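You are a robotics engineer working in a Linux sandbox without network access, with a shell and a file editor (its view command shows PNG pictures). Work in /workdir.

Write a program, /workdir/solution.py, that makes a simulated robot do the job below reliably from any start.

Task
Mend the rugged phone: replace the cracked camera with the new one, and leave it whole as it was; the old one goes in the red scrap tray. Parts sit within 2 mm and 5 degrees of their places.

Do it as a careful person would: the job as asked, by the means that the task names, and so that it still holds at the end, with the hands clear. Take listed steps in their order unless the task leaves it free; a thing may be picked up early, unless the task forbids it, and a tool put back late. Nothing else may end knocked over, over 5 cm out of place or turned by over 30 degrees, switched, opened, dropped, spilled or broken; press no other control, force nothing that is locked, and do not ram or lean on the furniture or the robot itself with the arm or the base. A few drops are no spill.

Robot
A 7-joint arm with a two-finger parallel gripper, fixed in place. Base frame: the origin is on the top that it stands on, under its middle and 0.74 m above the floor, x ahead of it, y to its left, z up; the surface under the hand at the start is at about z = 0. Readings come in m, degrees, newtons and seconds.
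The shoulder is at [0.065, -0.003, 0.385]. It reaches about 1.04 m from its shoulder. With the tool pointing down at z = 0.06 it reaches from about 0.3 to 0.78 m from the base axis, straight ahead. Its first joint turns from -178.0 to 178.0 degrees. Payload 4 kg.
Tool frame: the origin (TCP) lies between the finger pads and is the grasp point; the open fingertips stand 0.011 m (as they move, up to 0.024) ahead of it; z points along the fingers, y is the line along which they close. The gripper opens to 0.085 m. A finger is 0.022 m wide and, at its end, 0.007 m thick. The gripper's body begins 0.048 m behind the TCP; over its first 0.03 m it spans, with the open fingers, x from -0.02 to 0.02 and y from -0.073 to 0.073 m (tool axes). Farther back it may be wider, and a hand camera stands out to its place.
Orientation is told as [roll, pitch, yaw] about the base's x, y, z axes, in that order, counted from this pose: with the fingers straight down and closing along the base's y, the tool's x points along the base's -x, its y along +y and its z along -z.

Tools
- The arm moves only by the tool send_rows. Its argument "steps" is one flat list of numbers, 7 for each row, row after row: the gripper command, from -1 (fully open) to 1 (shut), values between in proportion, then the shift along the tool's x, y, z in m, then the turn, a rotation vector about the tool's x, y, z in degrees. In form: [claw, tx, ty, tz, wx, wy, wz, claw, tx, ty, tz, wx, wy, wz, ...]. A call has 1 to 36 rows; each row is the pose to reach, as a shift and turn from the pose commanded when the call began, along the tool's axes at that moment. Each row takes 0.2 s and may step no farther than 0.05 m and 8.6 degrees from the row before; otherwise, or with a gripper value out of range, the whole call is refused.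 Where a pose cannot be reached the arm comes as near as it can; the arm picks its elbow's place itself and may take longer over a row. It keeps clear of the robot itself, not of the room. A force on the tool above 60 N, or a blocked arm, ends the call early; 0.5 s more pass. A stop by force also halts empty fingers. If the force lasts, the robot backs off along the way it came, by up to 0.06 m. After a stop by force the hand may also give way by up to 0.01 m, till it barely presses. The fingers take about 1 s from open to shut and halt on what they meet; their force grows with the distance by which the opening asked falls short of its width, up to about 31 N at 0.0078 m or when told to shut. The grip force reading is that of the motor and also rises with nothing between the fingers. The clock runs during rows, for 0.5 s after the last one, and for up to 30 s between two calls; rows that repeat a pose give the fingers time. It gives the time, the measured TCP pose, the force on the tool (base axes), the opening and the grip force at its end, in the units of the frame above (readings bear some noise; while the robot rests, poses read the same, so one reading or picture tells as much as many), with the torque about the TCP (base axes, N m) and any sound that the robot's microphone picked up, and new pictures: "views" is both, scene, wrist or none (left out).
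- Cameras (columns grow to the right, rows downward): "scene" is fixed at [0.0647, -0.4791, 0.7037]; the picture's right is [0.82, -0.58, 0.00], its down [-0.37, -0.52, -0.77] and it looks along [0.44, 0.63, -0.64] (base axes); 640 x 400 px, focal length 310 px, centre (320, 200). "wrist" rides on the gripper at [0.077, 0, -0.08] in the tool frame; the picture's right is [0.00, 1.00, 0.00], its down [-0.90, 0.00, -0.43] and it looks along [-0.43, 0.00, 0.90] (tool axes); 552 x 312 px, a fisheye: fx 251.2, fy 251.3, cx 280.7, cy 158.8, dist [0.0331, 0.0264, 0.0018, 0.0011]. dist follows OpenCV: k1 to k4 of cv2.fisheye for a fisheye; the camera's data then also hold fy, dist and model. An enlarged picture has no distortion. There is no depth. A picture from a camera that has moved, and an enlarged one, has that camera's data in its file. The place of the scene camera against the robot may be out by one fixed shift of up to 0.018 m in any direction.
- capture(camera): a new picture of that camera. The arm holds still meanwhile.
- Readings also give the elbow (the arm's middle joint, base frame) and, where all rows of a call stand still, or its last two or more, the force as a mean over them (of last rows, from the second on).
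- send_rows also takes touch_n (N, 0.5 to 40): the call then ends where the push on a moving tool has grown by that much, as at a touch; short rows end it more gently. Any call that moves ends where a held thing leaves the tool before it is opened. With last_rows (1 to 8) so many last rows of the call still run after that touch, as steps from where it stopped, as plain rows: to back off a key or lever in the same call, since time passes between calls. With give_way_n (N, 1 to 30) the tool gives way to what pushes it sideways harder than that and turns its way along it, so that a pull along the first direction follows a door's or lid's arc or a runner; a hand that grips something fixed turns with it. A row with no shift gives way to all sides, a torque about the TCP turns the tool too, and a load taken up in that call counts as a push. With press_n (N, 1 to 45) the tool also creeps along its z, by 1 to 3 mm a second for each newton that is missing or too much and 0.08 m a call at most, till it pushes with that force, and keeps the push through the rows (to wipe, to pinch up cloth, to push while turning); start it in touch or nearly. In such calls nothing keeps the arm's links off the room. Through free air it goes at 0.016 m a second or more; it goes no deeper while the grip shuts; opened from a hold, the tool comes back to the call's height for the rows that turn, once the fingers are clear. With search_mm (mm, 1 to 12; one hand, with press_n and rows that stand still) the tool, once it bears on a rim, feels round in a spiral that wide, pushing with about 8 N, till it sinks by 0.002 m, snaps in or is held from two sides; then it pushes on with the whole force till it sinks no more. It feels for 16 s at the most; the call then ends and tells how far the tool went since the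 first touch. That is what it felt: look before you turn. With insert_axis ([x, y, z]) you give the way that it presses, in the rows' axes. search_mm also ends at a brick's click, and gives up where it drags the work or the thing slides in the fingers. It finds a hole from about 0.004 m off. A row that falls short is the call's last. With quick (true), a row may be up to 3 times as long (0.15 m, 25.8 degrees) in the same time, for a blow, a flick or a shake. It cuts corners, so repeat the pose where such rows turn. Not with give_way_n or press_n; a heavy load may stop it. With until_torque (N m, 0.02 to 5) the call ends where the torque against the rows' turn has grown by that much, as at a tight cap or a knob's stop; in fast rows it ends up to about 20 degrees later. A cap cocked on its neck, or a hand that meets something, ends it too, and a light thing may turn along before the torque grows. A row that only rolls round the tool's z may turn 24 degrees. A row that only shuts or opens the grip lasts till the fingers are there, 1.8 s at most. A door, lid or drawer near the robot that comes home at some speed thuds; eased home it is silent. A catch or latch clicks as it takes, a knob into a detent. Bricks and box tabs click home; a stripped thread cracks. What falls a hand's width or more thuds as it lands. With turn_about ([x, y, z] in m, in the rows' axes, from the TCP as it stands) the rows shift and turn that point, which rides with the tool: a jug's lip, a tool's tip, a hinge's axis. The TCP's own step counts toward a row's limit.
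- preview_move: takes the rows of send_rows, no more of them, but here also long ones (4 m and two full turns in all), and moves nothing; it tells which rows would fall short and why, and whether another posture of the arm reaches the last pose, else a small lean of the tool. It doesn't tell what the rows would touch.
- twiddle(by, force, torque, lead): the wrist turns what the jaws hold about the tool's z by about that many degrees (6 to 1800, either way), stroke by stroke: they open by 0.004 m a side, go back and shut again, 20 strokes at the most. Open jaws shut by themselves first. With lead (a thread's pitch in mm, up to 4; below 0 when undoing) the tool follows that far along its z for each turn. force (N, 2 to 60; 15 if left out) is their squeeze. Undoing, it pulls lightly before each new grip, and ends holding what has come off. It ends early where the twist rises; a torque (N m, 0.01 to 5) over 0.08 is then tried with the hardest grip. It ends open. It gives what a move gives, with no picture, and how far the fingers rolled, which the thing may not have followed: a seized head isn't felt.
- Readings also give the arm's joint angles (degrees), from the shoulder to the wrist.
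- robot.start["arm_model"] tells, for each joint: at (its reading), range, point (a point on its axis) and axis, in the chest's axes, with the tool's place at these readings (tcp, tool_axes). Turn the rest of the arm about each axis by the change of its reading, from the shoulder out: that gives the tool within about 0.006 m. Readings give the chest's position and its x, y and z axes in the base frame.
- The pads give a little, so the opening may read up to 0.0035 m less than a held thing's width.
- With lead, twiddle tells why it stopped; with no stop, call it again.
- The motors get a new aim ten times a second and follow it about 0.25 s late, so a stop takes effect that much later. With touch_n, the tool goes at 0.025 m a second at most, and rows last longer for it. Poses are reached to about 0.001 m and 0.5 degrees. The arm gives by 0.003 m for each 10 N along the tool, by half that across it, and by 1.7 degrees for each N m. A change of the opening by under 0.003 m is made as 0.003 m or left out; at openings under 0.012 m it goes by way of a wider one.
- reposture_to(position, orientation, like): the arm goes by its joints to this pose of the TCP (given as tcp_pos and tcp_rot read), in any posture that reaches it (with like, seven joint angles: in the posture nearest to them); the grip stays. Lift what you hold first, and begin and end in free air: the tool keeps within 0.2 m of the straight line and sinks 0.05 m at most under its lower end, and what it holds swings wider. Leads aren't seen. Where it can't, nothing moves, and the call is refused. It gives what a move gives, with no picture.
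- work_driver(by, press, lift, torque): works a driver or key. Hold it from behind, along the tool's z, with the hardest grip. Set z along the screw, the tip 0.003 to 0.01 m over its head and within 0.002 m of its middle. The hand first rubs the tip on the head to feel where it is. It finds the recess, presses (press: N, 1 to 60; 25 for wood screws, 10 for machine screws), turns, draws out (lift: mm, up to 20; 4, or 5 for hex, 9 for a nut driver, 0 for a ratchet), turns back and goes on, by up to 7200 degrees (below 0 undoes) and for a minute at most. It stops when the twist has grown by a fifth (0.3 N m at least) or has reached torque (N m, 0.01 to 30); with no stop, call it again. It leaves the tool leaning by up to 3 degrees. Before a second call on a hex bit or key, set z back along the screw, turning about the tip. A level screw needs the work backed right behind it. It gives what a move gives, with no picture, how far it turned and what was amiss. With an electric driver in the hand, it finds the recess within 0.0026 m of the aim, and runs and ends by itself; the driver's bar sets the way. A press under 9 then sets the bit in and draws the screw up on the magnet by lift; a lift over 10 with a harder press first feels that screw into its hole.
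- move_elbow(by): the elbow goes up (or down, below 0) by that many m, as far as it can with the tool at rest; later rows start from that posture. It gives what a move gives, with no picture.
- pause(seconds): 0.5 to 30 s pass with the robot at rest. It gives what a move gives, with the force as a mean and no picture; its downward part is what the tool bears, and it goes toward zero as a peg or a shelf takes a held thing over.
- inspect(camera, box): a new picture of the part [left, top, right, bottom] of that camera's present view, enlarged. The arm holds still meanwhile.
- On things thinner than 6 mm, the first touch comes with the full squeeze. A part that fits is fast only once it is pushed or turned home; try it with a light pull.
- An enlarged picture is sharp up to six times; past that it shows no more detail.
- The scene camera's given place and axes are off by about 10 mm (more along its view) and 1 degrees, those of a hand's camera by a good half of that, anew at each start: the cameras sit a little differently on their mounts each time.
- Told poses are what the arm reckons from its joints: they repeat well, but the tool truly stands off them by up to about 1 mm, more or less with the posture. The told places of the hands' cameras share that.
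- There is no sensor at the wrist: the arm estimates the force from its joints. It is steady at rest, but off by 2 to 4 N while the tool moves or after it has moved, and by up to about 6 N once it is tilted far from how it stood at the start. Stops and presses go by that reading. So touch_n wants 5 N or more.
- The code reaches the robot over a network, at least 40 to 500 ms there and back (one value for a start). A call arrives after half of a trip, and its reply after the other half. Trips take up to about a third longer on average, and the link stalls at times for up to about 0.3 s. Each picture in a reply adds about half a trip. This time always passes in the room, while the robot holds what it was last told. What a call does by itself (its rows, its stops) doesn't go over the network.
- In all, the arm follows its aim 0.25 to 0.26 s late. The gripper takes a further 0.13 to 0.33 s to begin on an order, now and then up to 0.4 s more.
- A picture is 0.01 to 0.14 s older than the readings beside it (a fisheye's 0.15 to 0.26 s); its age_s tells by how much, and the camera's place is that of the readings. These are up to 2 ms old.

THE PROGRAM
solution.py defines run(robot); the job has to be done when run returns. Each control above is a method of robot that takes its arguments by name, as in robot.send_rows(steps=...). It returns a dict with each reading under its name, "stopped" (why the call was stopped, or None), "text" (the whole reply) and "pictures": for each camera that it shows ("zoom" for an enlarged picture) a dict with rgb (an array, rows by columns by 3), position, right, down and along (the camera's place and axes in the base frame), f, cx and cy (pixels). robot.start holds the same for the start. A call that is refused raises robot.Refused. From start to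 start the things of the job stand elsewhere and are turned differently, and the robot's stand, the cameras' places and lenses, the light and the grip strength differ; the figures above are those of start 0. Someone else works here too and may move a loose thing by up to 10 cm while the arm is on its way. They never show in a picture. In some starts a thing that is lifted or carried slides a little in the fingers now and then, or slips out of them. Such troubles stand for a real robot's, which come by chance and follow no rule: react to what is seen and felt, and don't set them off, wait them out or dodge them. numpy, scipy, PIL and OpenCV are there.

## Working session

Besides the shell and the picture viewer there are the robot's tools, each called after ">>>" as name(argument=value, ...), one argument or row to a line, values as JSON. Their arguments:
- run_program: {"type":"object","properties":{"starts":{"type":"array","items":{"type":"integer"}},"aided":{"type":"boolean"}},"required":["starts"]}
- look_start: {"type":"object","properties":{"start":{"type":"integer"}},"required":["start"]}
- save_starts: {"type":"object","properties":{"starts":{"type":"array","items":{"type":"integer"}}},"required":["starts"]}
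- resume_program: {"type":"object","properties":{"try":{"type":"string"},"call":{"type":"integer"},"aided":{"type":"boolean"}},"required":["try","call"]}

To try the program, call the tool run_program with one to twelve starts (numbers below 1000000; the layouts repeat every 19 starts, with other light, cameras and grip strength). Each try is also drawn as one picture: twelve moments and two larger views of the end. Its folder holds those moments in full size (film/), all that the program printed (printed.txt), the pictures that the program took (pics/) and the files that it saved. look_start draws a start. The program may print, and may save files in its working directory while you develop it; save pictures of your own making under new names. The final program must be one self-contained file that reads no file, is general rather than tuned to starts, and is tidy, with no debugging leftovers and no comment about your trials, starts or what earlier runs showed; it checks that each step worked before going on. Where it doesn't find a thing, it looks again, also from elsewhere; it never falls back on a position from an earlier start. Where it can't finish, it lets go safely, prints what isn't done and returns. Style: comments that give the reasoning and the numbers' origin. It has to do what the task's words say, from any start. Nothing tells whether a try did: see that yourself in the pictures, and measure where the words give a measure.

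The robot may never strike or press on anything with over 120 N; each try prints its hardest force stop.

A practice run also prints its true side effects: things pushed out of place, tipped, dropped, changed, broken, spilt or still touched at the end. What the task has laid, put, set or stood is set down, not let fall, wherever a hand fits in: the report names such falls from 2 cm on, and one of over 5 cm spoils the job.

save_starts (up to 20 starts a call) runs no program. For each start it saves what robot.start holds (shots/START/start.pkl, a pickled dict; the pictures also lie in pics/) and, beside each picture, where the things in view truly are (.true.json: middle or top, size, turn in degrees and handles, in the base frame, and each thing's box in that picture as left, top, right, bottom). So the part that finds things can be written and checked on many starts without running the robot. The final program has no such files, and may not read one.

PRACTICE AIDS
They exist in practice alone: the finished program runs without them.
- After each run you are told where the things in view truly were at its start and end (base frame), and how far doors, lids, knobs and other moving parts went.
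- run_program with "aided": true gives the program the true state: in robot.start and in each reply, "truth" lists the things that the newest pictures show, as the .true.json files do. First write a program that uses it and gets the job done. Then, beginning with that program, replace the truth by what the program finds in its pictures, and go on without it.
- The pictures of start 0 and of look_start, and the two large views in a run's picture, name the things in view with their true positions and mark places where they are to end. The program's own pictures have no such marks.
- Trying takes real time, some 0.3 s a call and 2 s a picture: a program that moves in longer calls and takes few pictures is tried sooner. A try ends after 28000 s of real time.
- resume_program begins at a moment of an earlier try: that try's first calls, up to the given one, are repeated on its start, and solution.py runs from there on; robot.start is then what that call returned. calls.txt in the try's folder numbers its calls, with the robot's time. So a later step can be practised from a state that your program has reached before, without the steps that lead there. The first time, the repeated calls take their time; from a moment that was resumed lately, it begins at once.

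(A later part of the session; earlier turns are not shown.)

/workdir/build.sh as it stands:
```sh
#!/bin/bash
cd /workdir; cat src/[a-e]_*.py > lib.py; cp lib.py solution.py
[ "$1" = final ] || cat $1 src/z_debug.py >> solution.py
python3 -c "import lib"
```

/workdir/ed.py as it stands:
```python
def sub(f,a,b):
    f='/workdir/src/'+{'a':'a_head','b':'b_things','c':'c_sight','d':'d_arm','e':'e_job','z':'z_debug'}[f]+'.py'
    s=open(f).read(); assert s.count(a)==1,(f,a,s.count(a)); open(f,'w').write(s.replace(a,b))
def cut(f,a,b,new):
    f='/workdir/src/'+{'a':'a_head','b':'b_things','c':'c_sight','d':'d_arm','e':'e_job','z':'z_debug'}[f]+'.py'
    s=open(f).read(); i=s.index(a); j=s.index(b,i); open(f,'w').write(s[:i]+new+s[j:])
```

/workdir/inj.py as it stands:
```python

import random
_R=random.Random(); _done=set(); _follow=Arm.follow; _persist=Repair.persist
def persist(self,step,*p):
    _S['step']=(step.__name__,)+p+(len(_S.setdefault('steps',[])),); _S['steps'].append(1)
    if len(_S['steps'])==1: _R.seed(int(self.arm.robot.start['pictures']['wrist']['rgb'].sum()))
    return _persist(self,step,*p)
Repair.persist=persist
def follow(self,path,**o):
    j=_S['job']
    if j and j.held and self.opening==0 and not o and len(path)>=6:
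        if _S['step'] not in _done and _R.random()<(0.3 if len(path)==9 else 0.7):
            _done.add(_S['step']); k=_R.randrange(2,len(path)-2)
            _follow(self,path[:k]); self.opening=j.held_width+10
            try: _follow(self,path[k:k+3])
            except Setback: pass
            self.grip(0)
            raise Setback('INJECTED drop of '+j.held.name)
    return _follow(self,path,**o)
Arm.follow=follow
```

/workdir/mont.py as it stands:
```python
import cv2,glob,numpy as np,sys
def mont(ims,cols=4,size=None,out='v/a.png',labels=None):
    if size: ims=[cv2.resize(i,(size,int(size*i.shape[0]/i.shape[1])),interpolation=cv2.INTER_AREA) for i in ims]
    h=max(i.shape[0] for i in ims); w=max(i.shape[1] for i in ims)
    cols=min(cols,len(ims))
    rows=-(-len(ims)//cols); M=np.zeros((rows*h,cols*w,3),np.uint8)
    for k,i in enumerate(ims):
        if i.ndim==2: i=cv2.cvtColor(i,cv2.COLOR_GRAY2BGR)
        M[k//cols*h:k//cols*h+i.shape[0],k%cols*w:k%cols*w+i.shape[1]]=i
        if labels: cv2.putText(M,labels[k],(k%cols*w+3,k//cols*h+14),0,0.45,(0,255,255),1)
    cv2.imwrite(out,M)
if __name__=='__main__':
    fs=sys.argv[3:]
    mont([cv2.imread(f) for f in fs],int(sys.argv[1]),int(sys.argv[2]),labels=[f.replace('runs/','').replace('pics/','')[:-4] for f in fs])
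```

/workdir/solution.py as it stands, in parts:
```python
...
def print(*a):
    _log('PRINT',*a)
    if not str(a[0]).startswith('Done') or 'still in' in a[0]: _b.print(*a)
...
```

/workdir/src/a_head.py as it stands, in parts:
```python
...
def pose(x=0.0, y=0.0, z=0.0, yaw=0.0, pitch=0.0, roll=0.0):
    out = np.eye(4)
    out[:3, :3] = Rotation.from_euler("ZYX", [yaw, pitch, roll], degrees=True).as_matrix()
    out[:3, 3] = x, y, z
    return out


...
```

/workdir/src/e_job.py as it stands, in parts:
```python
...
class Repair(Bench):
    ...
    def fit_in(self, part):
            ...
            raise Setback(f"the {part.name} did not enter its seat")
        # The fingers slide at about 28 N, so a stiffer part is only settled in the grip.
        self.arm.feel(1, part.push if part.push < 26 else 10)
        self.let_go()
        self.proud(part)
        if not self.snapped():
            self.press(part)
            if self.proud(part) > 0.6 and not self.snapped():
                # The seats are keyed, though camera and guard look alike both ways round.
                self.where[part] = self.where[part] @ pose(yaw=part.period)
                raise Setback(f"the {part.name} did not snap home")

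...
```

```bash
cd /workdir && for s in 3 6; do echo == $s; grep -n "PRINT\|HEARD\|proud \|left the" runs/028_start$s/log.txt | cut -c1-210; done
```

```text
== 3
37:PRINT Done: finding the phone and its parts.
50:39 send 9  t 63.7 [0.1 0.2 60.6 0.0 0.1 0.2] F [-1.0, -1.1, -0.6] w 58.0 j4,7 73.1 100.2  HEARD pop 
64:PRINT Done: taking off the cover.
79:58 send 9  t 95.3 [37.9 0.3 64.2 0.0 0.1 -0.0] F [-1.2, -1.6, -0.3] w 33.5 j4,7 69.7 104.5  HEARD pop 
93:PRINT Done: taking off the guard.
110:78 send 2  t 126.3 [39.2 0.0 52.5 -0.1 0.2 0.0] F [0.1, -5.1, 0.9] w 26.0 j4,7 69.4 103.3  HEARD pop 
131:PRINT Done: scrapping the cracked camera.
133:PRINT INJECTED turn new camera
159:113 send 26 {'touch_n': 22} t 186.8 [38.9 -0.1 52.6 0.6 -0.1 -0.1] F [-0.6, -1.8, -0.2] w 26.0 j4,7 69.2 95.2 stopped in row 15: the force on the tool changed HEARD snap 
163:== proud new camera
165:   -> proud -0.17
166:PRINT Done: fitting the new camera.
168:PRINT INJECTED turn camera guard
195:137 send 28 {'touch_n': 24} t 230.1 [38.5 -0.7 53.4 1.0 -0.3 0.7] F [-1.1, -0.6, 0.2] w 33.5 j4,7 70.3 90.2 stopped in row 15: the force on the tool changed HEARD snap 
199:== proud camera guard
201:   -> proud -0.08
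202:PRINT Done: refitting the guard.
220:153 send 13  t 256.3 [-8.0 -61.2 64.9 0.1 -0.1 -0.0] F [0.5, -1.4, -0.5] w 0.0 j4,7 87.6 81.5 stopped in row 11: the held thing left the tool;  
221:PRINT Once more, since the part slipped out of the fingers.
253:== proud cover
255:   -> proud 1.0
259:179 send 34 {'touch_n': 36} t 299.1 [-0.4 0.9 60.8 0.2 -0.1 -0.2] F [-0.2, -2.4, 2.9] w 25.3 j4,7 71.8 85.7 stopped in row 22: the force on the tool changed HEARD snap 
262:== proud cover
264:   -> proud -0.07
265:PRINT Done: refitting the cover.
273:PRINT Done: seeing that the cracked camera is still in the tray.
== 6
37:PRINT Done: finding the phone and its parts.
50:39 send 9  t 57.5 [-0.1 0.6 61.1 -0.0 0.1 -0.0] F [0.1, 0.3, -1.5] w 58.1 j4,7 78.3 114.1  HEARD pop 
64:PRINT Done: taking off the cover.
79:58 send 8  t 86.1 [37.7 0.0 64.2 -0.0 0.0 -0.1] F [0.6, 0.4, -0.9] w 33.6 j4,7 74.0 116.9  HEARD pop 
93:PRINT Done: taking off the guard.
110:78 send 2  t 113.3 [39.0 -0.1 52.4 0.4 -0.1 -0.1] F [0.0, -0.2, 1.9] w 25.9 j4,7 74.0 116.7  HEARD pop 
131:PRINT Done: scrapping the cracked camera.
133:PRINT INJECTED turn new camera
163:== proud new camera
165:   -> proud 1.32
169:119 send 30 {'touch_n': 22} t 178.2 [37.8 0.0 56.2 -0.1 -0.2 0.2] F [0.3, -0.5, 3.8] w 12.0 j4,7 74.1 109.0 stopped in row 21: the force on the tool changed HEARD snap 
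172:== proud new camera
174:   -> proud -0.18
175:PRINT Done: fitting the new camera.
177:PRINT INJECTED turn camera guard
203:142 send 28 {'touch_n': 24} t 216.6 [37.7 -0.7 51.0 0.4 0.7 0.1] F [0.5, 0.9, 1.7] w 33.6 j4,7 73.3 106.6 stopped in row 17: the force on the tool changed HEARD snap 
207:== proud camera guard
209:   -> proud 0.33
210:PRINT Done: refitting the guard.
240:== proud cover
242:   -> proud 1.45
246:170 send 34 {'touch_n': 36} t 258.6 [-0.2 1.1 60.5 -0.5 0.0 -0.3] F [-1.6, 0.2, 6.4] w 24.5 j4,7 77.2 100.1 stopped in row 21: the force on the tool changed HEARD snap 
249:== proud cover
251:   -> proud 0.04
252:PRINT Done: refitting the cover.
260:PRINT Done: seeing that the cracked camera is still in the tray.
```

```bash
cd /workdir && python3 - <<'E'
from ed import *
sub('e','''                # The seats are keyed, though camera and guard look alike both ways round.
                self.where[part] = self.where[part] @ pose(yaw=part.period)
''','')
E
./build.sh inj.py
```

```text
(no output)
```

>>> run_program(
  starts=[0,4,9,12,1,7,14,16],
  aided=true,
)

```text
start 0: the program ran to its end; ended at 432 s after 172 calls; force stops 0; side effects: none; picture: runs/029_start0/film.png
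truly, at the start (base frame, m): clamped phone middle [0.592, 0.258, 0.019], turned -138.0 degrees; new camera middle [0.701, 0.295, 0.017], turned -138.0 degrees; rugged cover middle [0.592, 0.258, 0.032], turned -138.0 degrees; scrap top [0.507, 0.128, 0.009], turned -138.0 degrees; green job board middle [0.592, 0.258, 0.007], turned -138.0 degrees
truly, at the end (base frame, m): clamped phone middle [0.593, 0.258, 0.019], turned -138.0 degrees; new camera middle [0.678, 0.278, 0.008], turned 42.0 degrees; camera guard middle [0.65, 0.347, 0.009], turned -138.0 degrees; rugged cover middle [0.465, 0.402, 0.005], turned -138.0 degrees; cracked camera middle [0.516, 0.134, 0.012], turned -136.0 degrees; scrap top [0.507, 0.128, 0.009], turned -138.0 degrees; red scrap tray middle [0.507, 0.128, 0.015], turned -138.0 degrees; green job board middle [0.592, 0.258, 0.007], turned -138.0 degrees; new screen middle [0.343, 0.018, 0.016], turned -135.0 degrees; long battery middle [0.448, 0.019, 0.016], turned -135.0 degrees
Once more, since INJECTED drop of cover.
Once more, since INJECTED drop of camera guard.
Once more, since INJECTED drop of cracked camera.
Once more, since INJECTED drop of new camera.
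Stopping, since the new camera is nowhere to be seen. Not done: fitting the new camera, refitting the guard, refitting the cover, seeing that the cracked camera is still in the tray.

start 4: the program ran to its end; ended at 348 s after 221 calls; force stops 0; side effects: none; picture: runs/029_start4/film.png
truly, at the start (base frame, m): clamped phone middle [0.561, -0.183, 0.019], turned -162.0 degrees; new camera middle [0.675, -0.194, 0.017], turned -162.0 degrees; camera guard middle [0.573, -0.22, 0.031], turned -162.0 degrees; rugged cover middle [0.561, -0.183, 0.032], turned -162.0 degrees; scrap top [0.431, -0.267, 0.009], turned -162.0 degrees; long battery middle [0.28, -0.253, 0.016], turned 180.0 degrees; red silicone pad middle [0.205, -0.327, 0.017], turned 180.0 degrees; red scrap tray middle [0.431, -0.267, 0.015], turned -162.0 degrees; parts board middle [0.187, -0.253, 0.007], turned 180.0 degrees; new screen middle [0.205, -0.18, 0.016], turned 180.0 degrees; open handset middle [0.115, -0.327, 0.017], turned 180.0 degrees; blue silicone pad middle [0.115, -0.18, 0.016], turned 180.0 degrees; leaflet middle [0.618, -0.473, 0.133], turned -175.0 degrees; green job board middle [0.561, -0.183, 0.007], turned -162.0 degrees; leaflet middle [-0.005, -0.514, 0.133], turned 180.0 degrees; press base middle [-0.005, -0.245, 0.025], turned 180.0 degrees
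truly, at the end (base frame, m): clamped phone middle [0.562, -0.184, 0.019], turned -162.0 degrees; new camera middle [0.574, -0.22, 0.03], turned -162.0 degrees; camera guard middle [0.574, -0.22, 0.031], turned -162.0 degrees; rugged cover middle [0.562, -0.184, 0.032], turned -162.0 degrees; cracked camera middle [0.43, -0.268, 0.012], turned -163.0 degrees; scrap top [0.431, -0.267, 0.009], turned -162.0 degrees; red scrap tray middle [0.431, -0.267, 0.015], turned -162.0 degrees; long battery middle [0.28, -0.253, 0.016], turned 180.0 degrees; green job board middle [0.562, -0.184, 0.007], turned -162.0 degrees; red silicone pad middle [0.205, -0.327, 0.017], turned 180.0 degrees; new screen middle [0.205, -0.18, 0.016], turned 180.0 degrees; parts board middle [0.187, -0.253, 0.007], turned 180.0 degrees; leaflet middle [0.618, -0.473, 0.133], turned -175.0 degrees; open handset middle [0.115, -0.327, 0.017], turned 180.0 degrees; blue silicone pad middle [0.115, -0.18, 0.016], turned 180.0 degrees
Once more, since INJECTED drop of cracked camera.
Once more, since INJECTED drop of new camera.
Once more, since INJECTED drop of cover.
Once more, since the part slipped out of the fingers.
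Done: seeing that the cracked camera is still in the tray.

start 9: the program ran to its end; ended at 731 s after 341 calls; force stops 0; side effects: none; picture: runs/029_start9/film.png
truly, at the start (base frame, m): clamped phone middle [0.668, 0.33, 0.019], turned -124.0 degrees; new camera middle [0.764, 0.391, 0.017], turned -124.0 degrees; camera guard middle [0.699, 0.308, 0.031], turned -124.0 degrees; rugged cover middle [0.668, 0.33, 0.032], turned -124.0 degrees; scrap top [0.616, 0.183, 0.009], turned -124.0 degrees; red scrap tray middle [0.616, 0.183, 0.015], turned -124.0 degrees; green job board middle [0.668, 0.33, 0.007], turned -124.0 degrees; long battery middle [0.483, 0.054, 0.016], turned -135.0 degrees; new screen middle [0.378, 0.053, 0.016], turned -135.0 degrees; parts board middle [0.417, -0.011, 0.007], turned -135.0 degrees
truly, at the end (base frame, m): clamped phone middle [0.669, 0.33, 0.019], turned -124.0 degrees; new camera middle [0.701, 0.309, 0.03], turned -124.0 degrees; camera guard middle [0.701, 0.309, 0.031], turned -124.0 degrees; rugged cover middle [0.669, 0.33, 0.032], turned -124.0 degrees; cracked camera middle [0.617, 0.184, 0.012], turned -126.0 degrees; scrap top [0.617, 0.183, 0.009], turned -124.0 degrees; red scrap tray middle [0.617, 0.183, 0.015], turned -124.0 degrees; green job board middle [0.668, 0.33, 0.007], turned -124.0 degrees; long battery middle [0.483, 0.054, 0.016], turned -135.0 degrees; leaflet middle [0.863, 0.11, 0.133], turned -144.0 degrees; new screen middle [0.378, 0.053, 0.016], turned -135.0 degrees; red silicone pad middle [0.482, -0.051, 0.017], turned -135.0 degrees; parts board middle [0.417, -0.011, 0.007], turned -135.0 degrees; blue silicone pad middle [0.315, -0.011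, 0.016], turned -135.0 degrees; open handset middle [0.419, -0.115, 0.017], turned -135.0 degrees
Once more, since INJECTED drop of cover.
Once more, since INJECTED drop of camera guard.
Once more, since INJECTED drop of cracked camera.
Once more, since INJECTED drop of new camera.
Once more, since INJECTED drop of camera guard.
Once more, since INJECTED drop of cover.
Done: seeing that the cracked camera is still in the tray.

start 12: the program ran to its end; ended at 337 s after 228 calls; force stops 0; side effects: none; picture: runs/029_start12/film.png
truly, at the start (base frame, m): clamped phone middle [0.516, 0.146, 0.019], turned -139.0 degrees; new camera middle [0.624, 0.182, 0.017], turned -139.0 degrees; camera guard middle [0.541, 0.118, 0.031], turned -139.0 degrees; rugged cover middle [0.516, 0.146, 0.032], turned -139.0 degrees; cracked camera middle [0.541, 0.118, 0.03], turned -139.0 degrees; scrap top [0.429, 0.017, 0.009], turned -139.0 degrees; green job board middle [0.516, 0.146, 0.007], turned -139.0 degrees; red scrap tray middle [0.429, 0.017, 0.015], turned -139.0 degrees
truly, at the end (base frame, m): clamped phone middle [0.516, 0.146, 0.019], turned -139.0 degrees; new camera middle [0.541, 0.118, 0.03], turned -139.0 degrees; camera guard middle [0.541, 0.118, 0.031], turned -138.0 degrees; rugged cover middle [0.516, 0.146, 0.032], turned -139.0 degrees; cracked camera middle [0.439, 0.022, 0.012], turned -140.0 degrees; scrap top [0.43, 0.017, 0.009], turned -139.0 degrees; red scrap tray middle [0.43, 0.017, 0.015], turned -139.0 degrees; long battery middle [0.342, -0.087, 0.016], turned -135.0 degrees; green job board middle [0.516, 0.146, 0.007], turned -139.0 degrees; new screen middle [0.237, -0.088, 0.016], turned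 -135.0 degrees; red silicone pad middle [0.341, -0.192, 0.017], turned -135.0 degrees; parts board middle [0.276, -0.153, 0.007], turned -135.0 degrees; leaflet middle [0.737, -0.028, 0.133], turned -131.0 degrees; blue silicone pad middle [0.173, -0.152, 0.016], turned -135.0 degrees; open handset middle [0.277, -0.256, 0.017], turned -135.0 degrees
Once more, since INJECTED drop of cover.
Once more, since the part slipped out of the fingers.
Once more, since INJECTED drop of cracked camera.
Once more, since INJECTED drop of camera guard.
Once more, since INJECTED drop of cover.
Done: seeing that the cracked camera is still in the tray.

start 1: the program ran to its end; ended at 423 s after 288 calls; force stops 0; side effects: none; picture: runs/029_start1/film.png
truly, at the start (base frame, m): clamped phone middle [0.613, 0.258, 0.019], turned -132.0 degrees; new camera middle [0.717, 0.305, 0.017], turned -132.0 degrees; camera guard middle [0.641, 0.232, 0.031], turned -132.0 degrees; rugged cover middle [0.613, 0.258, 0.032], turned -132.0 degrees; scrap top [0.542, 0.12, 0.009], turned -132.0 degrees; red scrap tray middle [0.542, 0.12, 0.015], turned -132.0 degrees; long battery middle [0.448, 0.019, 0.016], turned -135.0 degrees; new screen middle [0.343, 0.018, 0.016], turned -135.0 degrees; parts board middle [0.382, -0.047, 0.007], turned -135.0 degrees; red silicone pad middle [0.447, -0.086, 0.017], turned -135.0 degrees; green job board middle [0.613, 0.258, 0.007], turned -132.0 degrees; blue silicone pad middle [0.279, -0.046, 0.016], turned -135.0 degrees; open handset middle [0.383, -0.15, 0.017], turned -135.0 degrees
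truly, at the end (base frame, m): clamped phone middle [0.614, 0.258, 0.019], turned -132.0 degrees; new camera middle [0.642, 0.233, 0.03], turned -132.0 degrees; camera guard middle [0.643, 0.233, 0.031], turned -132.0 degrees; rugged cover middle [0.614, 0.258, 0.032], turned -132.0 degrees; cracked camera middle [0.543, 0.121, 0.012], turned -132.0 degrees; scrap top [0.542, 0.12, 0.009], turned -132.0 degrees; red scrap tray middle [0.542, 0.12, 0.015], turned -132.0 degrees; long battery middle [0.448, 0.019, 0.016], turned -135.0 degrees; green job board middle [0.614, 0.258, 0.007], turned -132.0 degrees; new screen middle [0.343, 0.018, 0.016], turned -135.0 degrees; red silicone pad middle [0.447, -0.086, 0.017], turned -135.0 degrees; parts board middle [0.382, -0.047, 0.007], turned -135.0 degrees; leaflet middle [0.849, 0.086, 0.133], turned -131.0 degrees; blue silicone pad middle [0.279, -0.046, 0.016], turned -135.0 degrees; open handset middle [0.383, -0.15, 0.017], turned -135.0 degrees
Once more, since INJECTED drop of cover.
Once more, since INJECTED drop of camera guard.
Once more, since INJECTED drop of cracked camera.
Once more, since INJECTED drop of new camera.
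Once more, since INJECTED drop of camera guard.
Once more, since INJECTED drop of cover.
Once more, since the part slipped out of the fingers.
Done: seeing that the cracked camera is still in the tray.

start 7: the program ran to its end; ended at 551 s after 273 calls; force stops 0; side effects: none; picture: runs/029_start7/film.png
truly, at the start (base frame, m): clamped phone middle [0.563, -0.184, 0.019], turned -162.0 degrees; new camera middle [0.677, -0.195, 0.017], turned -162.0 degrees; camera guard middle [0.575, -0.22, 0.031], turned -162.0 degrees; rugged cover middle [0.563, -0.184, 0.032], turned -162.0 degrees; cracked camera middle [0.575, -0.22, 0.03], turned -162.0 degrees; scrap top [0.432, -0.268, 0.009], turned -162.0 degrees; green job board middle [0.563, -0.184, 0.007], turned -162.0 degrees; red scrap tray middle [0.432, -0.268, 0.015], turned -162.0 degrees; long battery middle [0.28, -0.253, 0.016], turned 180.0 degrees; leaflet middle [0.657, -0.46, 0.133], turned 179.0 degrees; new screen middle [0.205, -0.18, 0.016], turned 180.0 degrees
truly, at the end (base frame, m): clamped phone middle [0.564, -0.184, 0.019], turned -162.0 degrees; new camera middle [0.576, -0.221, 0.03], turned -162.0 degrees; camera guard middle [0.576, -0.221, 0.031], turned -162.0 degrees; rugged cover middle [0.564, -0.184, 0.032], turned -162.0 degrees; cracked camera middle [0.432, -0.268, 0.012], turned -163.0 degrees; scrap top [0.433, -0.268, 0.009], turned -162.0 degrees; red scrap tray middle [0.433, -0.268, 0.015], turned -162.0 degrees; long battery middle [0.28, -0.253, 0.016], turned 180.0 degrees; green job board middle [0.564, -0.184, 0.007], turned -162.0 degrees; red silicone pad middle [0.205, -0.327, 0.017], turned 180.0 degrees; new screen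 middle [0.205, -0.18, 0.016], turned 180.0 degrees; parts board middle [0.187, -0.253, 0.007], turned 180.0 degrees; leaflet middle [0.657, -0.46, 0.133], turned 179.0 degrees; open handset middle [0.115, -0.327, 0.017], turned 180.0 degrees; blue silicone pad middle [0.115, -0.18, 0.016], turned 180.0 degrees
Once more, since INJECTED drop of cover.
Once more, since the part slipped out of the fingers.
Once more, since INJECTED drop of camera guard.
Once more, since INJECTED drop of new camera.
Once more, since INJECTED drop of camera guard.
Once more, since INJECTED drop of cover.
Done: seeing that the cracked camera is still in the tray.

start 14: the program ran to its end; ended at 369 s after 247 calls; force stops 0; side effects: none; picture: runs/029_start14/film.png
truly, at the start (base frame, m): clamped phone middle [0.601, -0.238, 0.019], turned -178.0 degrees; new camera middle [0.707, -0.28, 0.017], turned -178.0 degrees; camera guard middle [0.602, -0.276, 0.031], turned -178.0 degrees; rugged cover middle [0.601, -0.238, 0.032], turned -178.0 degrees; cracked camera middle [0.602, -0.276, 0.03], turned -178.0 degrees; scrap top [0.745, -0.187, 0.009], turned 16.0 degrees; green job board middle [0.601, -0.238, 0.007], turned -178.0 degrees; red scrap tray middle [0.745, -0.187, 0.015], turned 16.0 degrees
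truly, at the end (base frame, m): clamped phone middle [0.602, -0.239, 0.019], turned -178.0 degrees; new camera middle [0.603, -0.277, 0.03], turned -178.0 degrees; camera guard middle [0.603, -0.277, 0.031], turned -177.0 degrees; rugged cover middle [0.602, -0.239, 0.032], turned -178.0 degrees; cracked camera middle [0.746, -0.187, 0.012], turned 177.0 degrees; scrap top [0.748, -0.186, 0.009], turned 17.0 degrees; red scrap tray middle [0.748, -0.186, 0.015], turned 17.0 degrees; green job board middle [0.601, -0.239, 0.007], turned -178.0 degrees; leaflet middle [0.553, -0.511, 0.133], turned -178.0 degrees
Once more, since INJECTED drop of camera guard.
Once more, since INJECTED drop of cracked camera.
Once more, since INJECTED drop of new camera.
Once more, since the part slipped out of the fingers.
Once more, since the part slipped out of the fingers.
Done: seeing that the cracked camera is still in the tray.

start 16: the program ran to its end; ended at 401 s after 256 calls; force stops 0; side effects: none; picture: runs/029_start16/film.png
truly, at the start (base frame, m): clamped phone middle [0.565, 0.238, 0.019], turned -133.0 degrees; new camera middle [0.669, 0.285, 0.017], turned -133.0 degrees; camera guard middle [0.593, 0.212, 0.031], turned -133.0 degrees; rugged cover middle [0.565, 0.238, 0.032], turned -133.0 degrees; cracked camera middle [0.593, 0.212, 0.03], turned -133.0 degrees; scrap top [0.493, 0.1, 0.009], turned -133.0 degrees; leaflet middle [0.734, 0.046, 0.133], turned -135.0 degrees; red scrap tray middle [0.493, 0.1, 0.015], turned -133.0 degrees; long battery middle [0.377, 0.019, 0.016], turned -135.0 degrees; red silicone pad middle [0.376, -0.086, 0.017], turned -135.0 degrees; green job board middle [0.565, 0.238, 0.007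], turned -133.0 degrees; parts board middle [0.311, -0.047, 0.007], turned -135.0 degrees; new screen middle [0.272, 0.018, 0.016], turned -135.0 degrees; open handset middle [0.313, -0.15, 0.017], turned -135.0 degrees
truly, at the end (base frame, m): clamped phone middle [0.566, 0.238, 0.019], turned -133.0 degrees; new camera middle [0.594, 0.213, 0.03], turned -133.0 degrees; camera guard middle [0.594, 0.213, 0.031], turned -132.0 degrees; rugged cover middle [0.566, 0.238, 0.032], turned -132.0 degrees; cracked camera middle [0.494, 0.101, 0.012], turned -132.0 degrees; scrap top [0.494, 0.101, 0.009], turned -133.0 degrees; red scrap tray middle [0.494, 0.101, 0.015], turned -133.0 degrees; long battery middle [0.377, 0.019, 0.016], turned -135.0 degrees; green job board middle [0.566, 0.238, 0.007], turned -133.0 degrees; leaflet middle [0.734, 0.046, 0.133], turned -135.0 degrees; red silicone pad middle [0.376, -0.086, 0.017], turned -135.0 degrees; new screen middle [0.272, 0.018, 0.016], turned -135.0 degrees; parts board middle [0.311, -0.047, 0.007], turned -135.0 degrees; open handset middle [0.313, -0.15, 0.017], turned -135.0 degrees; blue silicone pad middle [0.209, -0.046, 0.016], turned -135.0 degrees
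Once more, since INJECTED drop of cover.
Once more, since INJECTED drop of cracked camera.
Once more, since INJECTED drop of new camera.
Once more, since INJECTED drop of cover.
Done: seeing that the cracked camera is still in the tray.
```

```bash
cd /workdir && for s in 4 12 1 7 14; do echo == $s; grep -B5 "PRINT Once more, since the part slipped" runs/029_start$s/log.txt | cut -c1-190; done; echo; grep -l "left the tool" runs/0{15,18,19,20,22,27}_*/log.txt
```

```text
== 4
184 send 3  t 291.5 [-188.7 0.4 33.6 -0.2 -0.4 -0.1] F [0.6, 0.8, 0.3] w 68.0 j4,7 105.9 50.0   
185 send 2  t 293.6 [-188.8 0.5 33.9 -0.2 -0.3 -0.1] F [1.6, 1.3, 2.5] w 0.0 j4,7 105.9 50.1   
PRINT Once more, since INJECTED drop of cover.
== recover
186 send 9  t 294.5 [-189.1 0.1 43.8 -0.2 -0.4 -0.1] F [0.8, 0.7, -1.4] w 0.0 j4,7 106.1 50.9 stopped in row 3: the held thing left the tool;   
PRINT Once more, since the part slipped out of the fingers.
== 12
40 send 3  t 59.5 [1.1 -0.3 61.6 0.2 0.1 0.0] F [-1.5, 1.8, 0.2] w 67.8 j4,7 100.0 113.7   
41 send 2  t 61.7 [1.3 -0.1 62.1 0.2 0.1 0.0] F [-0.8, 1.2, 1.1] w 0.0 j4,7 99.9 113.7   
PRINT Once more, since INJECTED drop of cover.
== recover
42 send 3  t 62.6 [0.9 -0.4 65.1 0.2 0.2 -0.1] F [-0.8, 1.7, 0.4] w 0.0 j4,7 100.0 113.6 stopped in row 3: the held thing left the tool;   
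PRINT Once more, since the part slipped out of the fingers.
== 1
249 send 9  t 368.6 [-184.9 0.7 34.1 -0.9 0.0 0.0] F [0.3, 0.6, -1.3] w 58.0 j4,7 78.6 64.9   
250    see cover [0.92, 0.67, 0.68] [-189.23 1.71 11.75 -0.90 0.04 0.17] hand [-4.35 0.91 -22.37 -0.04 0.04 0.17] r10 0.1s
251    see cover [0.89, 0.68, 0.65] [-189.31 1.63 11.74 -0.91 0.05 0.15] hand [-4.42 0.83 -22.37 -0.05 0.05 0.15] r10 0.1s
252 send 6  t 370.8 [-184.7 0.9 64.5 -0.9 0.0 0.0] F [0.6, 0.2, -0.1] w 58.0 j4,7 78.9 65.8   
253 send 13  t 373.7 [-3.1 -60.9 64.4 0.1 0.1 -0.1] F [-0.6, 1.1, 0.9] w 4.3 j4,7 82.0 83.8 stopped in row 11: the held thing left the tool;  
PRINT Once more, since the part slipped out of the fingers.
== 7
41 send 3  t 85.2 [-0.2 -0.0 57.5 0.4 0.2 0.3] F [-0.6, 0.7, 0.3] w 68.0 j4,7 87.0 105.0   
42 send 2  t 88.2 [1.2 0.7 61.6 0.3 0.1 0.4] F [-2.4, 0.0, 6.4] w 0.0 j4,7 86.8 105.0   
PRINT Once more, since INJECTED drop of cover.
== recover
43 send 3  t 89.9 [0.3 -0.3 62.1 0.3 0.3 0.3] F [-0.4, 0.6, 0.0] w 0.0 j4,7 87.0 105.2 stopped in row 3: the held thing left the tool;   
PRINT Once more, since the part slipped out of the fingers.
== 14
207 send 11 {'touch_n': 8} t 311.8 [-0.7 -111.4 26.9 -0.4 -0.2 0.1] F [-1.7, 2.2, 1.1] w 66.3 j4,7 96.9 121.9   
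208 send 2  t 313.8 [-0.9 -111.6 26.9 -0.4 -0.1 0.1] F [-1.5, 2.7, 1.1] w 58.0 j4,7 96.9 121.9   
209 send 5  t 315.4 [-0.6 -111.2 37.3 -0.4 -0.1 0.1] F [-0.5, 2.2, -0.8] w 58.0 j4,7 97.1 121.8   
210 send 3  t 316.6 [-1.1 -111.5 38.3 -0.4 -0.1 0.1] F [-0.7, 2.6, -0.8] w 68.0 j4,7 97.2 121.8   
211 send 2  t 319.0 [-1.0 -111.3 38.6 -0.5 -0.1 0.0] F [-0.9, 2.3, 0.4] w 0.0 j4,7 97.0 121.7 stopped in row 2: the held thing left the tool;   
PRINT Once more, since the part slipped out of the fingers.
== recover
212 send 8  t 319.9 [-0.7 -111.5 48.7 -0.5 -0.1 0.1] F [-1.4, 2.3, -1.3] w 0.0 j4,7 97.2 121.6 stopped in row 3: the held thing left the tool;   
PRINT Once more, since the part slipped out of the fingers.

runs/015_start0/log.txt
runs/015_start11/log.txt
runs/015_start7/log.txt
runs/019_start21/log.txt
runs/022_start2002/log.txt
runs/027_start512/log.txt
```

```bash
cd /workdir && grep -A22 "INJECTED drop of new" runs/029_start0/log.txt | cut -c1-170; ls runs/029_start0/pics | tail -50 | tr '\n' ' '; cat ov.py
```

```text
PRINT Once more, since INJECTED drop of new camera.
== recover
131 send 3  t 226.6 [40.2 16.0 66.5 0.0 0.0 -0.2] F [0.8, 1.4, 0.5] w 0.0 j4,7 65.7 118.5   
== fit_in new camera
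== find new camera
132 send 2  t 229.1 [40.2 16.0 66.5 0.0 0.0 -0.2] F [0.6, 1.5, 0.4] w 85.3 j4,7 65.7 118.5   
133 send 3  t 230.5 [38.0 17.5 71.5 0.0 0.0 -0.2] F [0.5, 0.7, -0.2] w 85.3 j4,7 65.5 118.2   
134    see new camera [0.32, 0.35, 0.37, 0.41, 0.23, 0.31, 0.37, 0.38, 0.33, 0.37, 0.36, 0.31, 0.21, 0.2, 0.29, 0.33, 0.3, 0.3, 0.42, 0.41, 0.32, 0.27, 0.38, 0.47] None  
135 send 6  t 235.5 [29.3 15.5 200.2 0.0 0.0 0.2] F [1.1, 0.1, 0.5] w 85.3 j4,7 63.8 116.6   
136    see new camera [0.52, 0.46, 0.51, 0.43, 0.47, 0.53, 0.52, 0.46, 0.35, 0.53, 0.42, 0.36, 0.49, 0.5, 0.39, 0.5, 0.51, 0.39, 0.5, 0.35, 0.33, 0.49, 0.47, 0.5] None  r
137 send 6  t 247.3 [9.2 120.2 200.3 -0.1 0.0 0.0] F [-1.3, 0.6, 0.3] w 85.3 j4,7 22.0 107.1   
138    see new camera [0.49, 0.57, 0.49, 0.47, 0.5, 0.45, 0.49, 0.39, 0.54, 0.41, 0.31, 0.52, 0.43, 0.43, 0.4, 0.51, 0.57, 0.52, 0.48, 0.55, 0.43, 0.48, 0.37, 0.33] None 
139 send 10  t 259.7 [9.6 -119.9 199.9 -0.1 0.0 0.1] F [0.9, 0.7, 0.9] w 85.3 j4,7 96.6 121.8   
140    see new camera [0.99, 0.57, 0.42, 0.93, 0.49, 0.47, 0.99, 0.54, 0.39, 0.96, 0.52, 0.46, 0.7, 0.63, 0.52, 0.99, 0.57, 0.45, 0.95, 0.41, 0.45, 0.96, 0.51, 0.39] None
141 send 13  t 271.8 [-201.8 119.4 199.9 0.0 0.0 0.1] F [-0.1, 0.3, 0.2] w 85.3 j4,7 35.3 91.6   
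142    see new camera [0.42, 0.16, 0.36, 0.41, 0.4, 0.4, 0.28, 0.2, 0.23, 0.4, 0.38, 0.34, 0.35, 0.36, 0.33, 0.41, 0.26, 0.17, 0.2, 0.25, 0.21, 0.17, 0.22, 0.22] None  r1
143 send 9  t 282.8 [-198.7 -120.3 200.5 0.3 -0.1 -0.2] F [0.3, 0.6, 0.1] w 85.3 j4,7 102.5 96.9   
144    see new camera [0.3, 0.23, 0.25, 0.36, 0.44, 0.38, 0.23, 0.22, 0.24, 0.17, 0.2, 0.22, 0.36, 0.35, 0.34, 0.25, 0.32, 0.3, 0.37, 0.33, 0.37, 0.18, 0.14, 0.24] None  
145 send 13  t 295.3 [39.6 18.9 71.6 -79.9 -0.1 -0.2] F [-0.1, 0.4, 0.7] w 85.3 j4,7 65.5 49.4   
146    see new camera [0.33, 0.3, 0.36, 0.3, 0.25, 0.17, 0.34, 0.24, 0.27, 0.34, 0.27, 0.23, 0.29, 0.39, 0.3, 0.25, 0.28, 0.33, 0.38, 0.25, 0.22, 0.33, 0.25, 0.31] None  
147 send 6  t 300.1 [38.7 27.8 200.5 -80.4 0.2 -0.1] F [-0.4, 0.4, 0.3] w 85.3 j4,7 59.8 45.2   
148    see new camera [0.49, 0.49, 0.4, 0.54, 0.34, 0.43, 0.45, 0.37, 0.43, 0.49, 0.37, 0.44, 0.38, 0.43, 0.4, 0.48, 0.49, 0.33, 0.31, 0.45, 0.48, 0.46, 0.34, 0.49] None 
149 send 5  t 310.6 [14.4 120.3 198.7 -80.0 -0.2 -0.0] F [0.9, 0.1, -0.1] w 85.3 j4,7 20.3 30.4   
141_zoom.json 141_zoom.png 143_zoom.json 143_zoom.png 145_zoom.json 145_zoom.png 149_zoom.json 149_zoom.png 153_zoom.json 153_zoom.png 154_zoom.json 154_zoom.png 163_zoom.json 163_zoom.png 166_zoom.json 166_zoom.png 168_zoom.json 168_zoom.png 171_zoom.json 171_zoom.png 173_zoom.json 173_zoom.png 176_zoom.json 176_zoom.png 178_zoom.json 178_zoom.png 181_zoom.json 181_zoom.png 183_zoom.json 183_zoom.png 186_zoom.json 186_zoom.png 188_zoom.json 188_zoom.png 191_zoom.json 191_zoom.png 193_zoom.json 193_zoom.png 196_zoom.json 196_zoom.png 198_zoom.json 198_zoom.png 200_zoom.json 200_zoom.png 203_zoom.json 203_zoom.png 205_zoom.json 205_zoom.png 208_zoom.json 208_zoom.png import sys,glob,json,pickle,cv2,numpy as np
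from lib import *
from mont import mont
THINGS={t.name:t for t in globals().values() if isinstance(t,Thing)}
def load(f):
    p=json.load(open(f[:-4]+'.json')); p['rgb']=cv2.imread(f)[...,::-1]; return p
def zooms(run):
    fs=sorted(glob.glob(run+'/pics/*_zoom.png'),key=lambda f:int(f.split('/')[-1].split('_')[0]))
    ns=[int(l.split()[0]) for l in open(run+'/calls.txt') if 'inspect' in l]
    return dict(zip(ns,fs))
def best(run,n):
    F=[f for f in pickle.load(open(run+'/fits.pkl','rb')) if f[0]==n]
    return max(F,key=lambda f:f[6]) if F else None
def draw(view,thing,where):
    im=np.ascontiguousarray(view.rgb[...,::-1].astype(np.uint8))
    pts,nor=visible_edges(thing,between(where,view.camera)[:3,3])
    for u,v in view.project(carry(where,pts)): cv2.circle(im,(int(u*8),int(v*8)),8,(255,0,255),-1,cv2.LINE_AA,3)
    return im
if __name__=='__main__':
    ims=[];labs=[]
    for a in sys.argv[3:]:
        if a.startswith('runs'): run=a; Z=zooms(run); continue
        n=int(a); f=best(run,n); p=load(Z[n])
        ims.append(draw(View(p,f[2]),THINGS[f[1]],f[5]) if f else np.ascontiguousarray(p['rgb'][...,::-1])); labs.append(f'{run[5:]} {n} '+(f'{f[6]:.2f}' if f else ''))
    mont(ims,int(sys.argv[1]),int(sys.argv[2]),labels=labs)
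```

```bash
cd /workdir && for r in 015_start0 015_start11 015_start7 019_start21 022_start2002; do echo == $r; grep -B6 "left the tool" runs/$r/log.txt | cut -c1-190; done; python3 ov.py 3 500 runs/029_start0 134 136 138
```

```text
== 015_start0
170 send 6  t 299.7 [-188.2 0.1 65.7 0.1 0.3 -0.2] F [-0.3, 1.1, -2.1] w 58.0 j4,7 78.8 90.6   
171 send 12  t 302.9 [-0.0 -65.9 66.3 0.1 0.3 -0.2] F [-0.6, 0.8, -0.4] w 58.0 j4,7 88.5 108.3   
172 send 3  t 304.4 [0.0 -66.0 64.4 0.1 0.3 -0.2] F [-0.5, 0.8, 0.0] w 58.0 j4,7 88.4 108.3   
173    see phone [0.97, 0.59, 0.15] [0.55 0.29 0.65 0.08 -0.03 0.15]  r8 0.1s
== lower_onto
174 send 3  t 306.4 [-0.6 -65.9 64.7 -0.0 0.3 -0.2] F [-0.2, 0.7, -0.6] w 58.0 j4,7 88.4 108.3   
175 send 6  t 308.3 [-0.0 -1.0 66.6 -0.0 0.4 0.0] F [0.2, -0.3, -0.4] w 29.5 j4,7 73.2 107.3 stopped in row 6: the held thing left the tool;   
== 015_start11
80    see cracked camera [0.93, 0.35, 0.39] [38.05 0.16 27.25 -0.03 0.06 0.01]  r8 0.1s
81 send 6 {'touch_n': 8} t 156.3 [37.8 -0.3 53.2 0.1 0.1 -0.0] F [0.4, -1.7, 1.2] w 34.5 j4,7 48.3 90.2   
82 send 2  t 158.3 [37.6 -0.8 54.0 0.2 0.0 -0.1] F [-1.4, -3.1, 2.2] w 26.1 j4,7 48.3 90.2   
83 send 8  t 160.9 [37.7 0.7 65.1 0.2 0.1 0.0] F [0.5, -2.0, -1.1] w 26.1 j4,7 48.1 90.4  HEARD pop 
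84    see cracked camera [0.9, 0.36, 0.31] [37.85 1.19 38.20 -0.02 -0.14 0.28] hand [0.20 0.53 -26.87 -0.24 -0.24 0.28] r10 0.1s
85 send 3  t 163.2 [37.9 0.5 69.6 0.1 0.1 -0.0] F [0.0, -1.4, -1.3] w 26.1 j4,7 48.1 90.5   
86 send 11  t 164.9 [64.5 -71.4 68.4 0.2 0.1 0.2] F [0.2, -1.1, 0.0] w 0.0 j4,7 67.4 86.9 stopped in row 5: the held thing left the tool;   
== 015_start7
   -> best_grip [0 0 0]
78 send 3  t 158.5 [38.2 -0.6 73.7 -0.5 0.3 0.2] F [0.5, 0.3, 0.2] w 85.3 j4,7 81.1 109.0   
79 send 2  t 160.7 [38.2 -0.7 73.5 -0.5 0.4 0.2] F [0.6, 0.3, 0.1] w 34.5 j4,7 81.0 109.0   
80    see cracked camera [0.93, 0.38, 0.33] [38.03 0.07 27.33 -0.05 0.04 0.07]  r8 0.1s
81 send 7 {'touch_n': 8} t 163.9 [38.1 0.1 53.3 0.0 0.0 -0.1] F [-0.2, 0.7, 0.9] w 34.5 j4,7 80.9 108.4   
82 send 2  t 165.8 [37.8 -0.7 53.7 0.0 -0.1 -0.3] F [-2.6, 0.3, 1.7] w 26.0 j4,7 80.9 108.4   
83 send 9  t 168.3 [38.7 -0.1 66.1 0.0 -0.1 -0.1] F [-0.6, 1.3, -0.1] w 0.0 j4,7 81.0 108.8 stopped in row 9: the held thing left the tool;  HEARD pop 
== 019_start21
== proud cover
180    see cover [0.92, 0.71, 0.72] [0.28 0.49 27.96 -0.04 0.16 0.11]  r8 0.1s
   -> proud 0.96
181 send 2  t 302.4 [-0.4 -0.3 71.2 -0.3 -0.1 0.0] F [0.8, 0.9, -0.3] w 25.0 j4,7 49.2 105.2   
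182 send 3  t 303.7 [-0.0 -0.1 65.8 -0.3 -0.1 0.0] F [1.5, 0.3, 0.3] w 25.0 j4,7 49.1 105.2   
183 send 30 {'touch_n': 36} t 310.4 [1.3 3.8 60.3 -0.3 -0.3 0.1] F [-8.0, -4.5, 32.4] w 27.3 j4,7 47.7 105.5  HEARD snap 
184 send 5  t 312.9 [1.1 1.3 61.0 -0.4 0.0 0.1] F [1.3, -0.3, 0.7] w 23.8 j4,7 48.5 105.5 stopped in row 5: the held thing left the tool;   
== 022_start2002
150 send 13 {'touch_n': 8} t 218.2 [-188.4 0.3 21.5 -0.1 -0.1 -0.3] F [-0.8, -1.7, 1.1] w 66.0 j4,7 104.7 54.3   
151 send 2  t 220.1 [-187.6 0.0 21.9 0.0 0.0 0.1] F [-0.5, -1.7, 0.7] w 58.1 j4,7 105.0 54.2   
152 send 9  t 222.4 [-188.6 -0.1 34.1 0.0 0.0 0.1] F [-0.8, -1.3, 0.7] w 58.1 j4,7 105.3 55.2   
153    see cover [0.93, 0.69, 0.67] [-188.77 0.52 11.85 -0.01 0.04 0.06] hand [-0.20 0.57 -22.21 -0.04 0.04 -0.04] r10 0.1s
154    see cover [0.94, 0.68, 0.67] [-188.77 0.54 11.83 -0.00 0.05 0.07] hand [-0.21 0.59 -22.23 -0.03 0.05 -0.03] r10 0.1s
155 send 6  t 224.5 [-187.9 -0.1 64.7 0.0 0.0 0.1] F [-1.4, -0.6, -0.1] w 58.1 j4,7 105.6 58.0   
156 send 12  t 226.9 [-28.8 -55.5 64.6 0.0 -0.2 -0.1] F [-0.4, 0.9, 0.6] w 19.7 j4,7 99.7 81.9 stopped in row 9: the held thing left the tool;   
```

View /workdir/v/a.png

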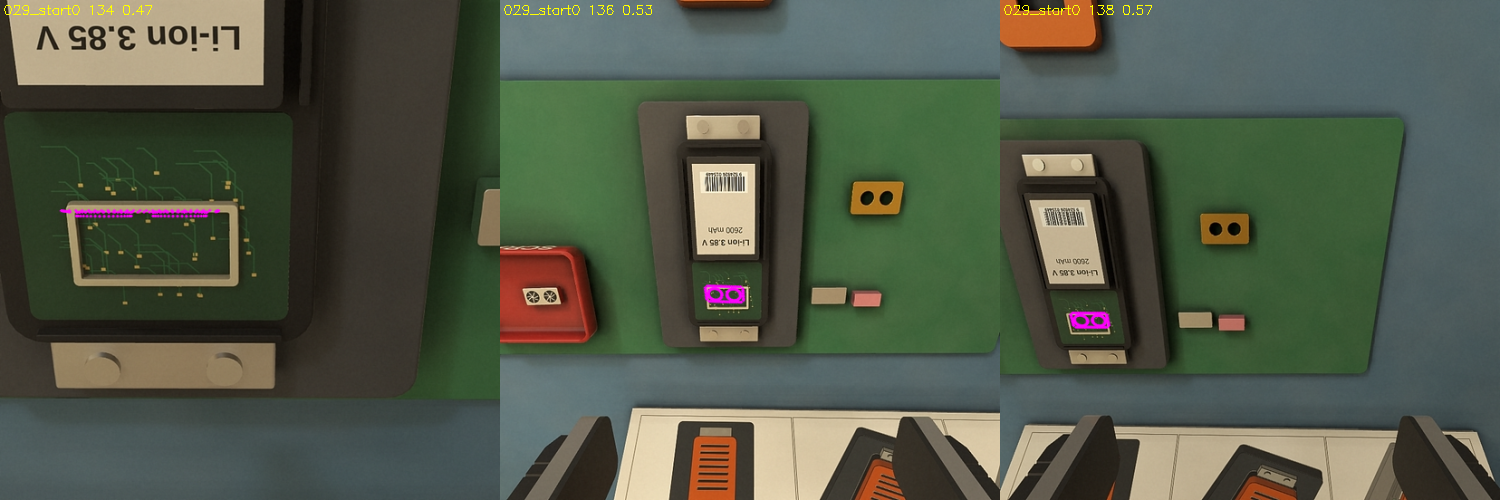

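```bash
cd /workdir && ./build.sh final && wc -l solution.py && awk 'length>100' solution.py | wc -l && python3 - <<'E'
import ast,re,collections
s=open('solution.py').read(); t=ast.parse(s)
defs=set()
for n in ast.walk(t):
    if isinstance(n,(ast.FunctionDef,ast.ClassDef)): defs.add(n.name)
    if isinstance(n,ast.Name) and isinstance(n.ctx,ast.Store): defs.add(n.id)
    if isinstance(n,ast.Attribute) and isinstance(n.ctx,ast.Store): defs.add(n.attr)
    if isinstance(n,ast.alias): defs.add(n.asname or n.name)
    if isinstance(n,ast.arg): defs.add(n.arg)
used={n.id for n in ast.walk(t) if isinstance(n,ast.Name) and isinstance(n.ctx,ast.Load)}|{n.attr for n in ast.walk(t) if isinstance(n,ast.Attribute) and isinstance(n.ctx,ast.Load)}
print('unused',defs-used)
for f in ast.walk(t):
    if isinstance(f,ast.FunctionDef):
        st={n.id for n in ast.walk(f) if isinstance(n,ast.Name) and isinstance(n.ctx,ast.Store)}|{a.arg for a in f.args.args}
        ld={n.id for n in ast.walk(f) if isinstance(n,ast.Name) and isinstance(n.ctx,ast.Load)}
        if st-ld-{'_','self'}: print(f.name,st-ld)
print([l for l in s.splitlines() if re.search(r'truth|open\(|pickle|debug|TODO|trial run|start \d',l)])
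E
grep -n -B3 -A1 '^# ----' solution.py | head -60
```

```text
1044 solution.py
0
unused {'_', 'run'}
[]
31-    """The job cannot go on."""
32-
33-
34:# --------------------------------------------------------------------- poses
35-
--
79-    return v / np.maximum(np.linalg.norm(v, axis=-1, keepdims=True), 1e-9)
80-
81-
82:# -------------------------------------------------------------------- things
83-# Sizes are the things' own, measured in close-ups from several sides and, for
--
175-                         for y in (low[1], 0, high[1])])
176-
177-
178:# --------------------------------------------------------------------- sight
179-
--
397-             points[patch].mean(axis=0)) for patch in (labels == i for i in range(1, count))]
398-
399-
400:# ----------------------------------------------------------------------- arm
401-
--
549-        return self.view(reply["pictures"]["zoom"])
550-
551-
552:# --------------------------------------------------------------------- bench
553-
--
761-                yield place
762-
763-
764:# ----------------------------------------------------------------------- job
765-
```

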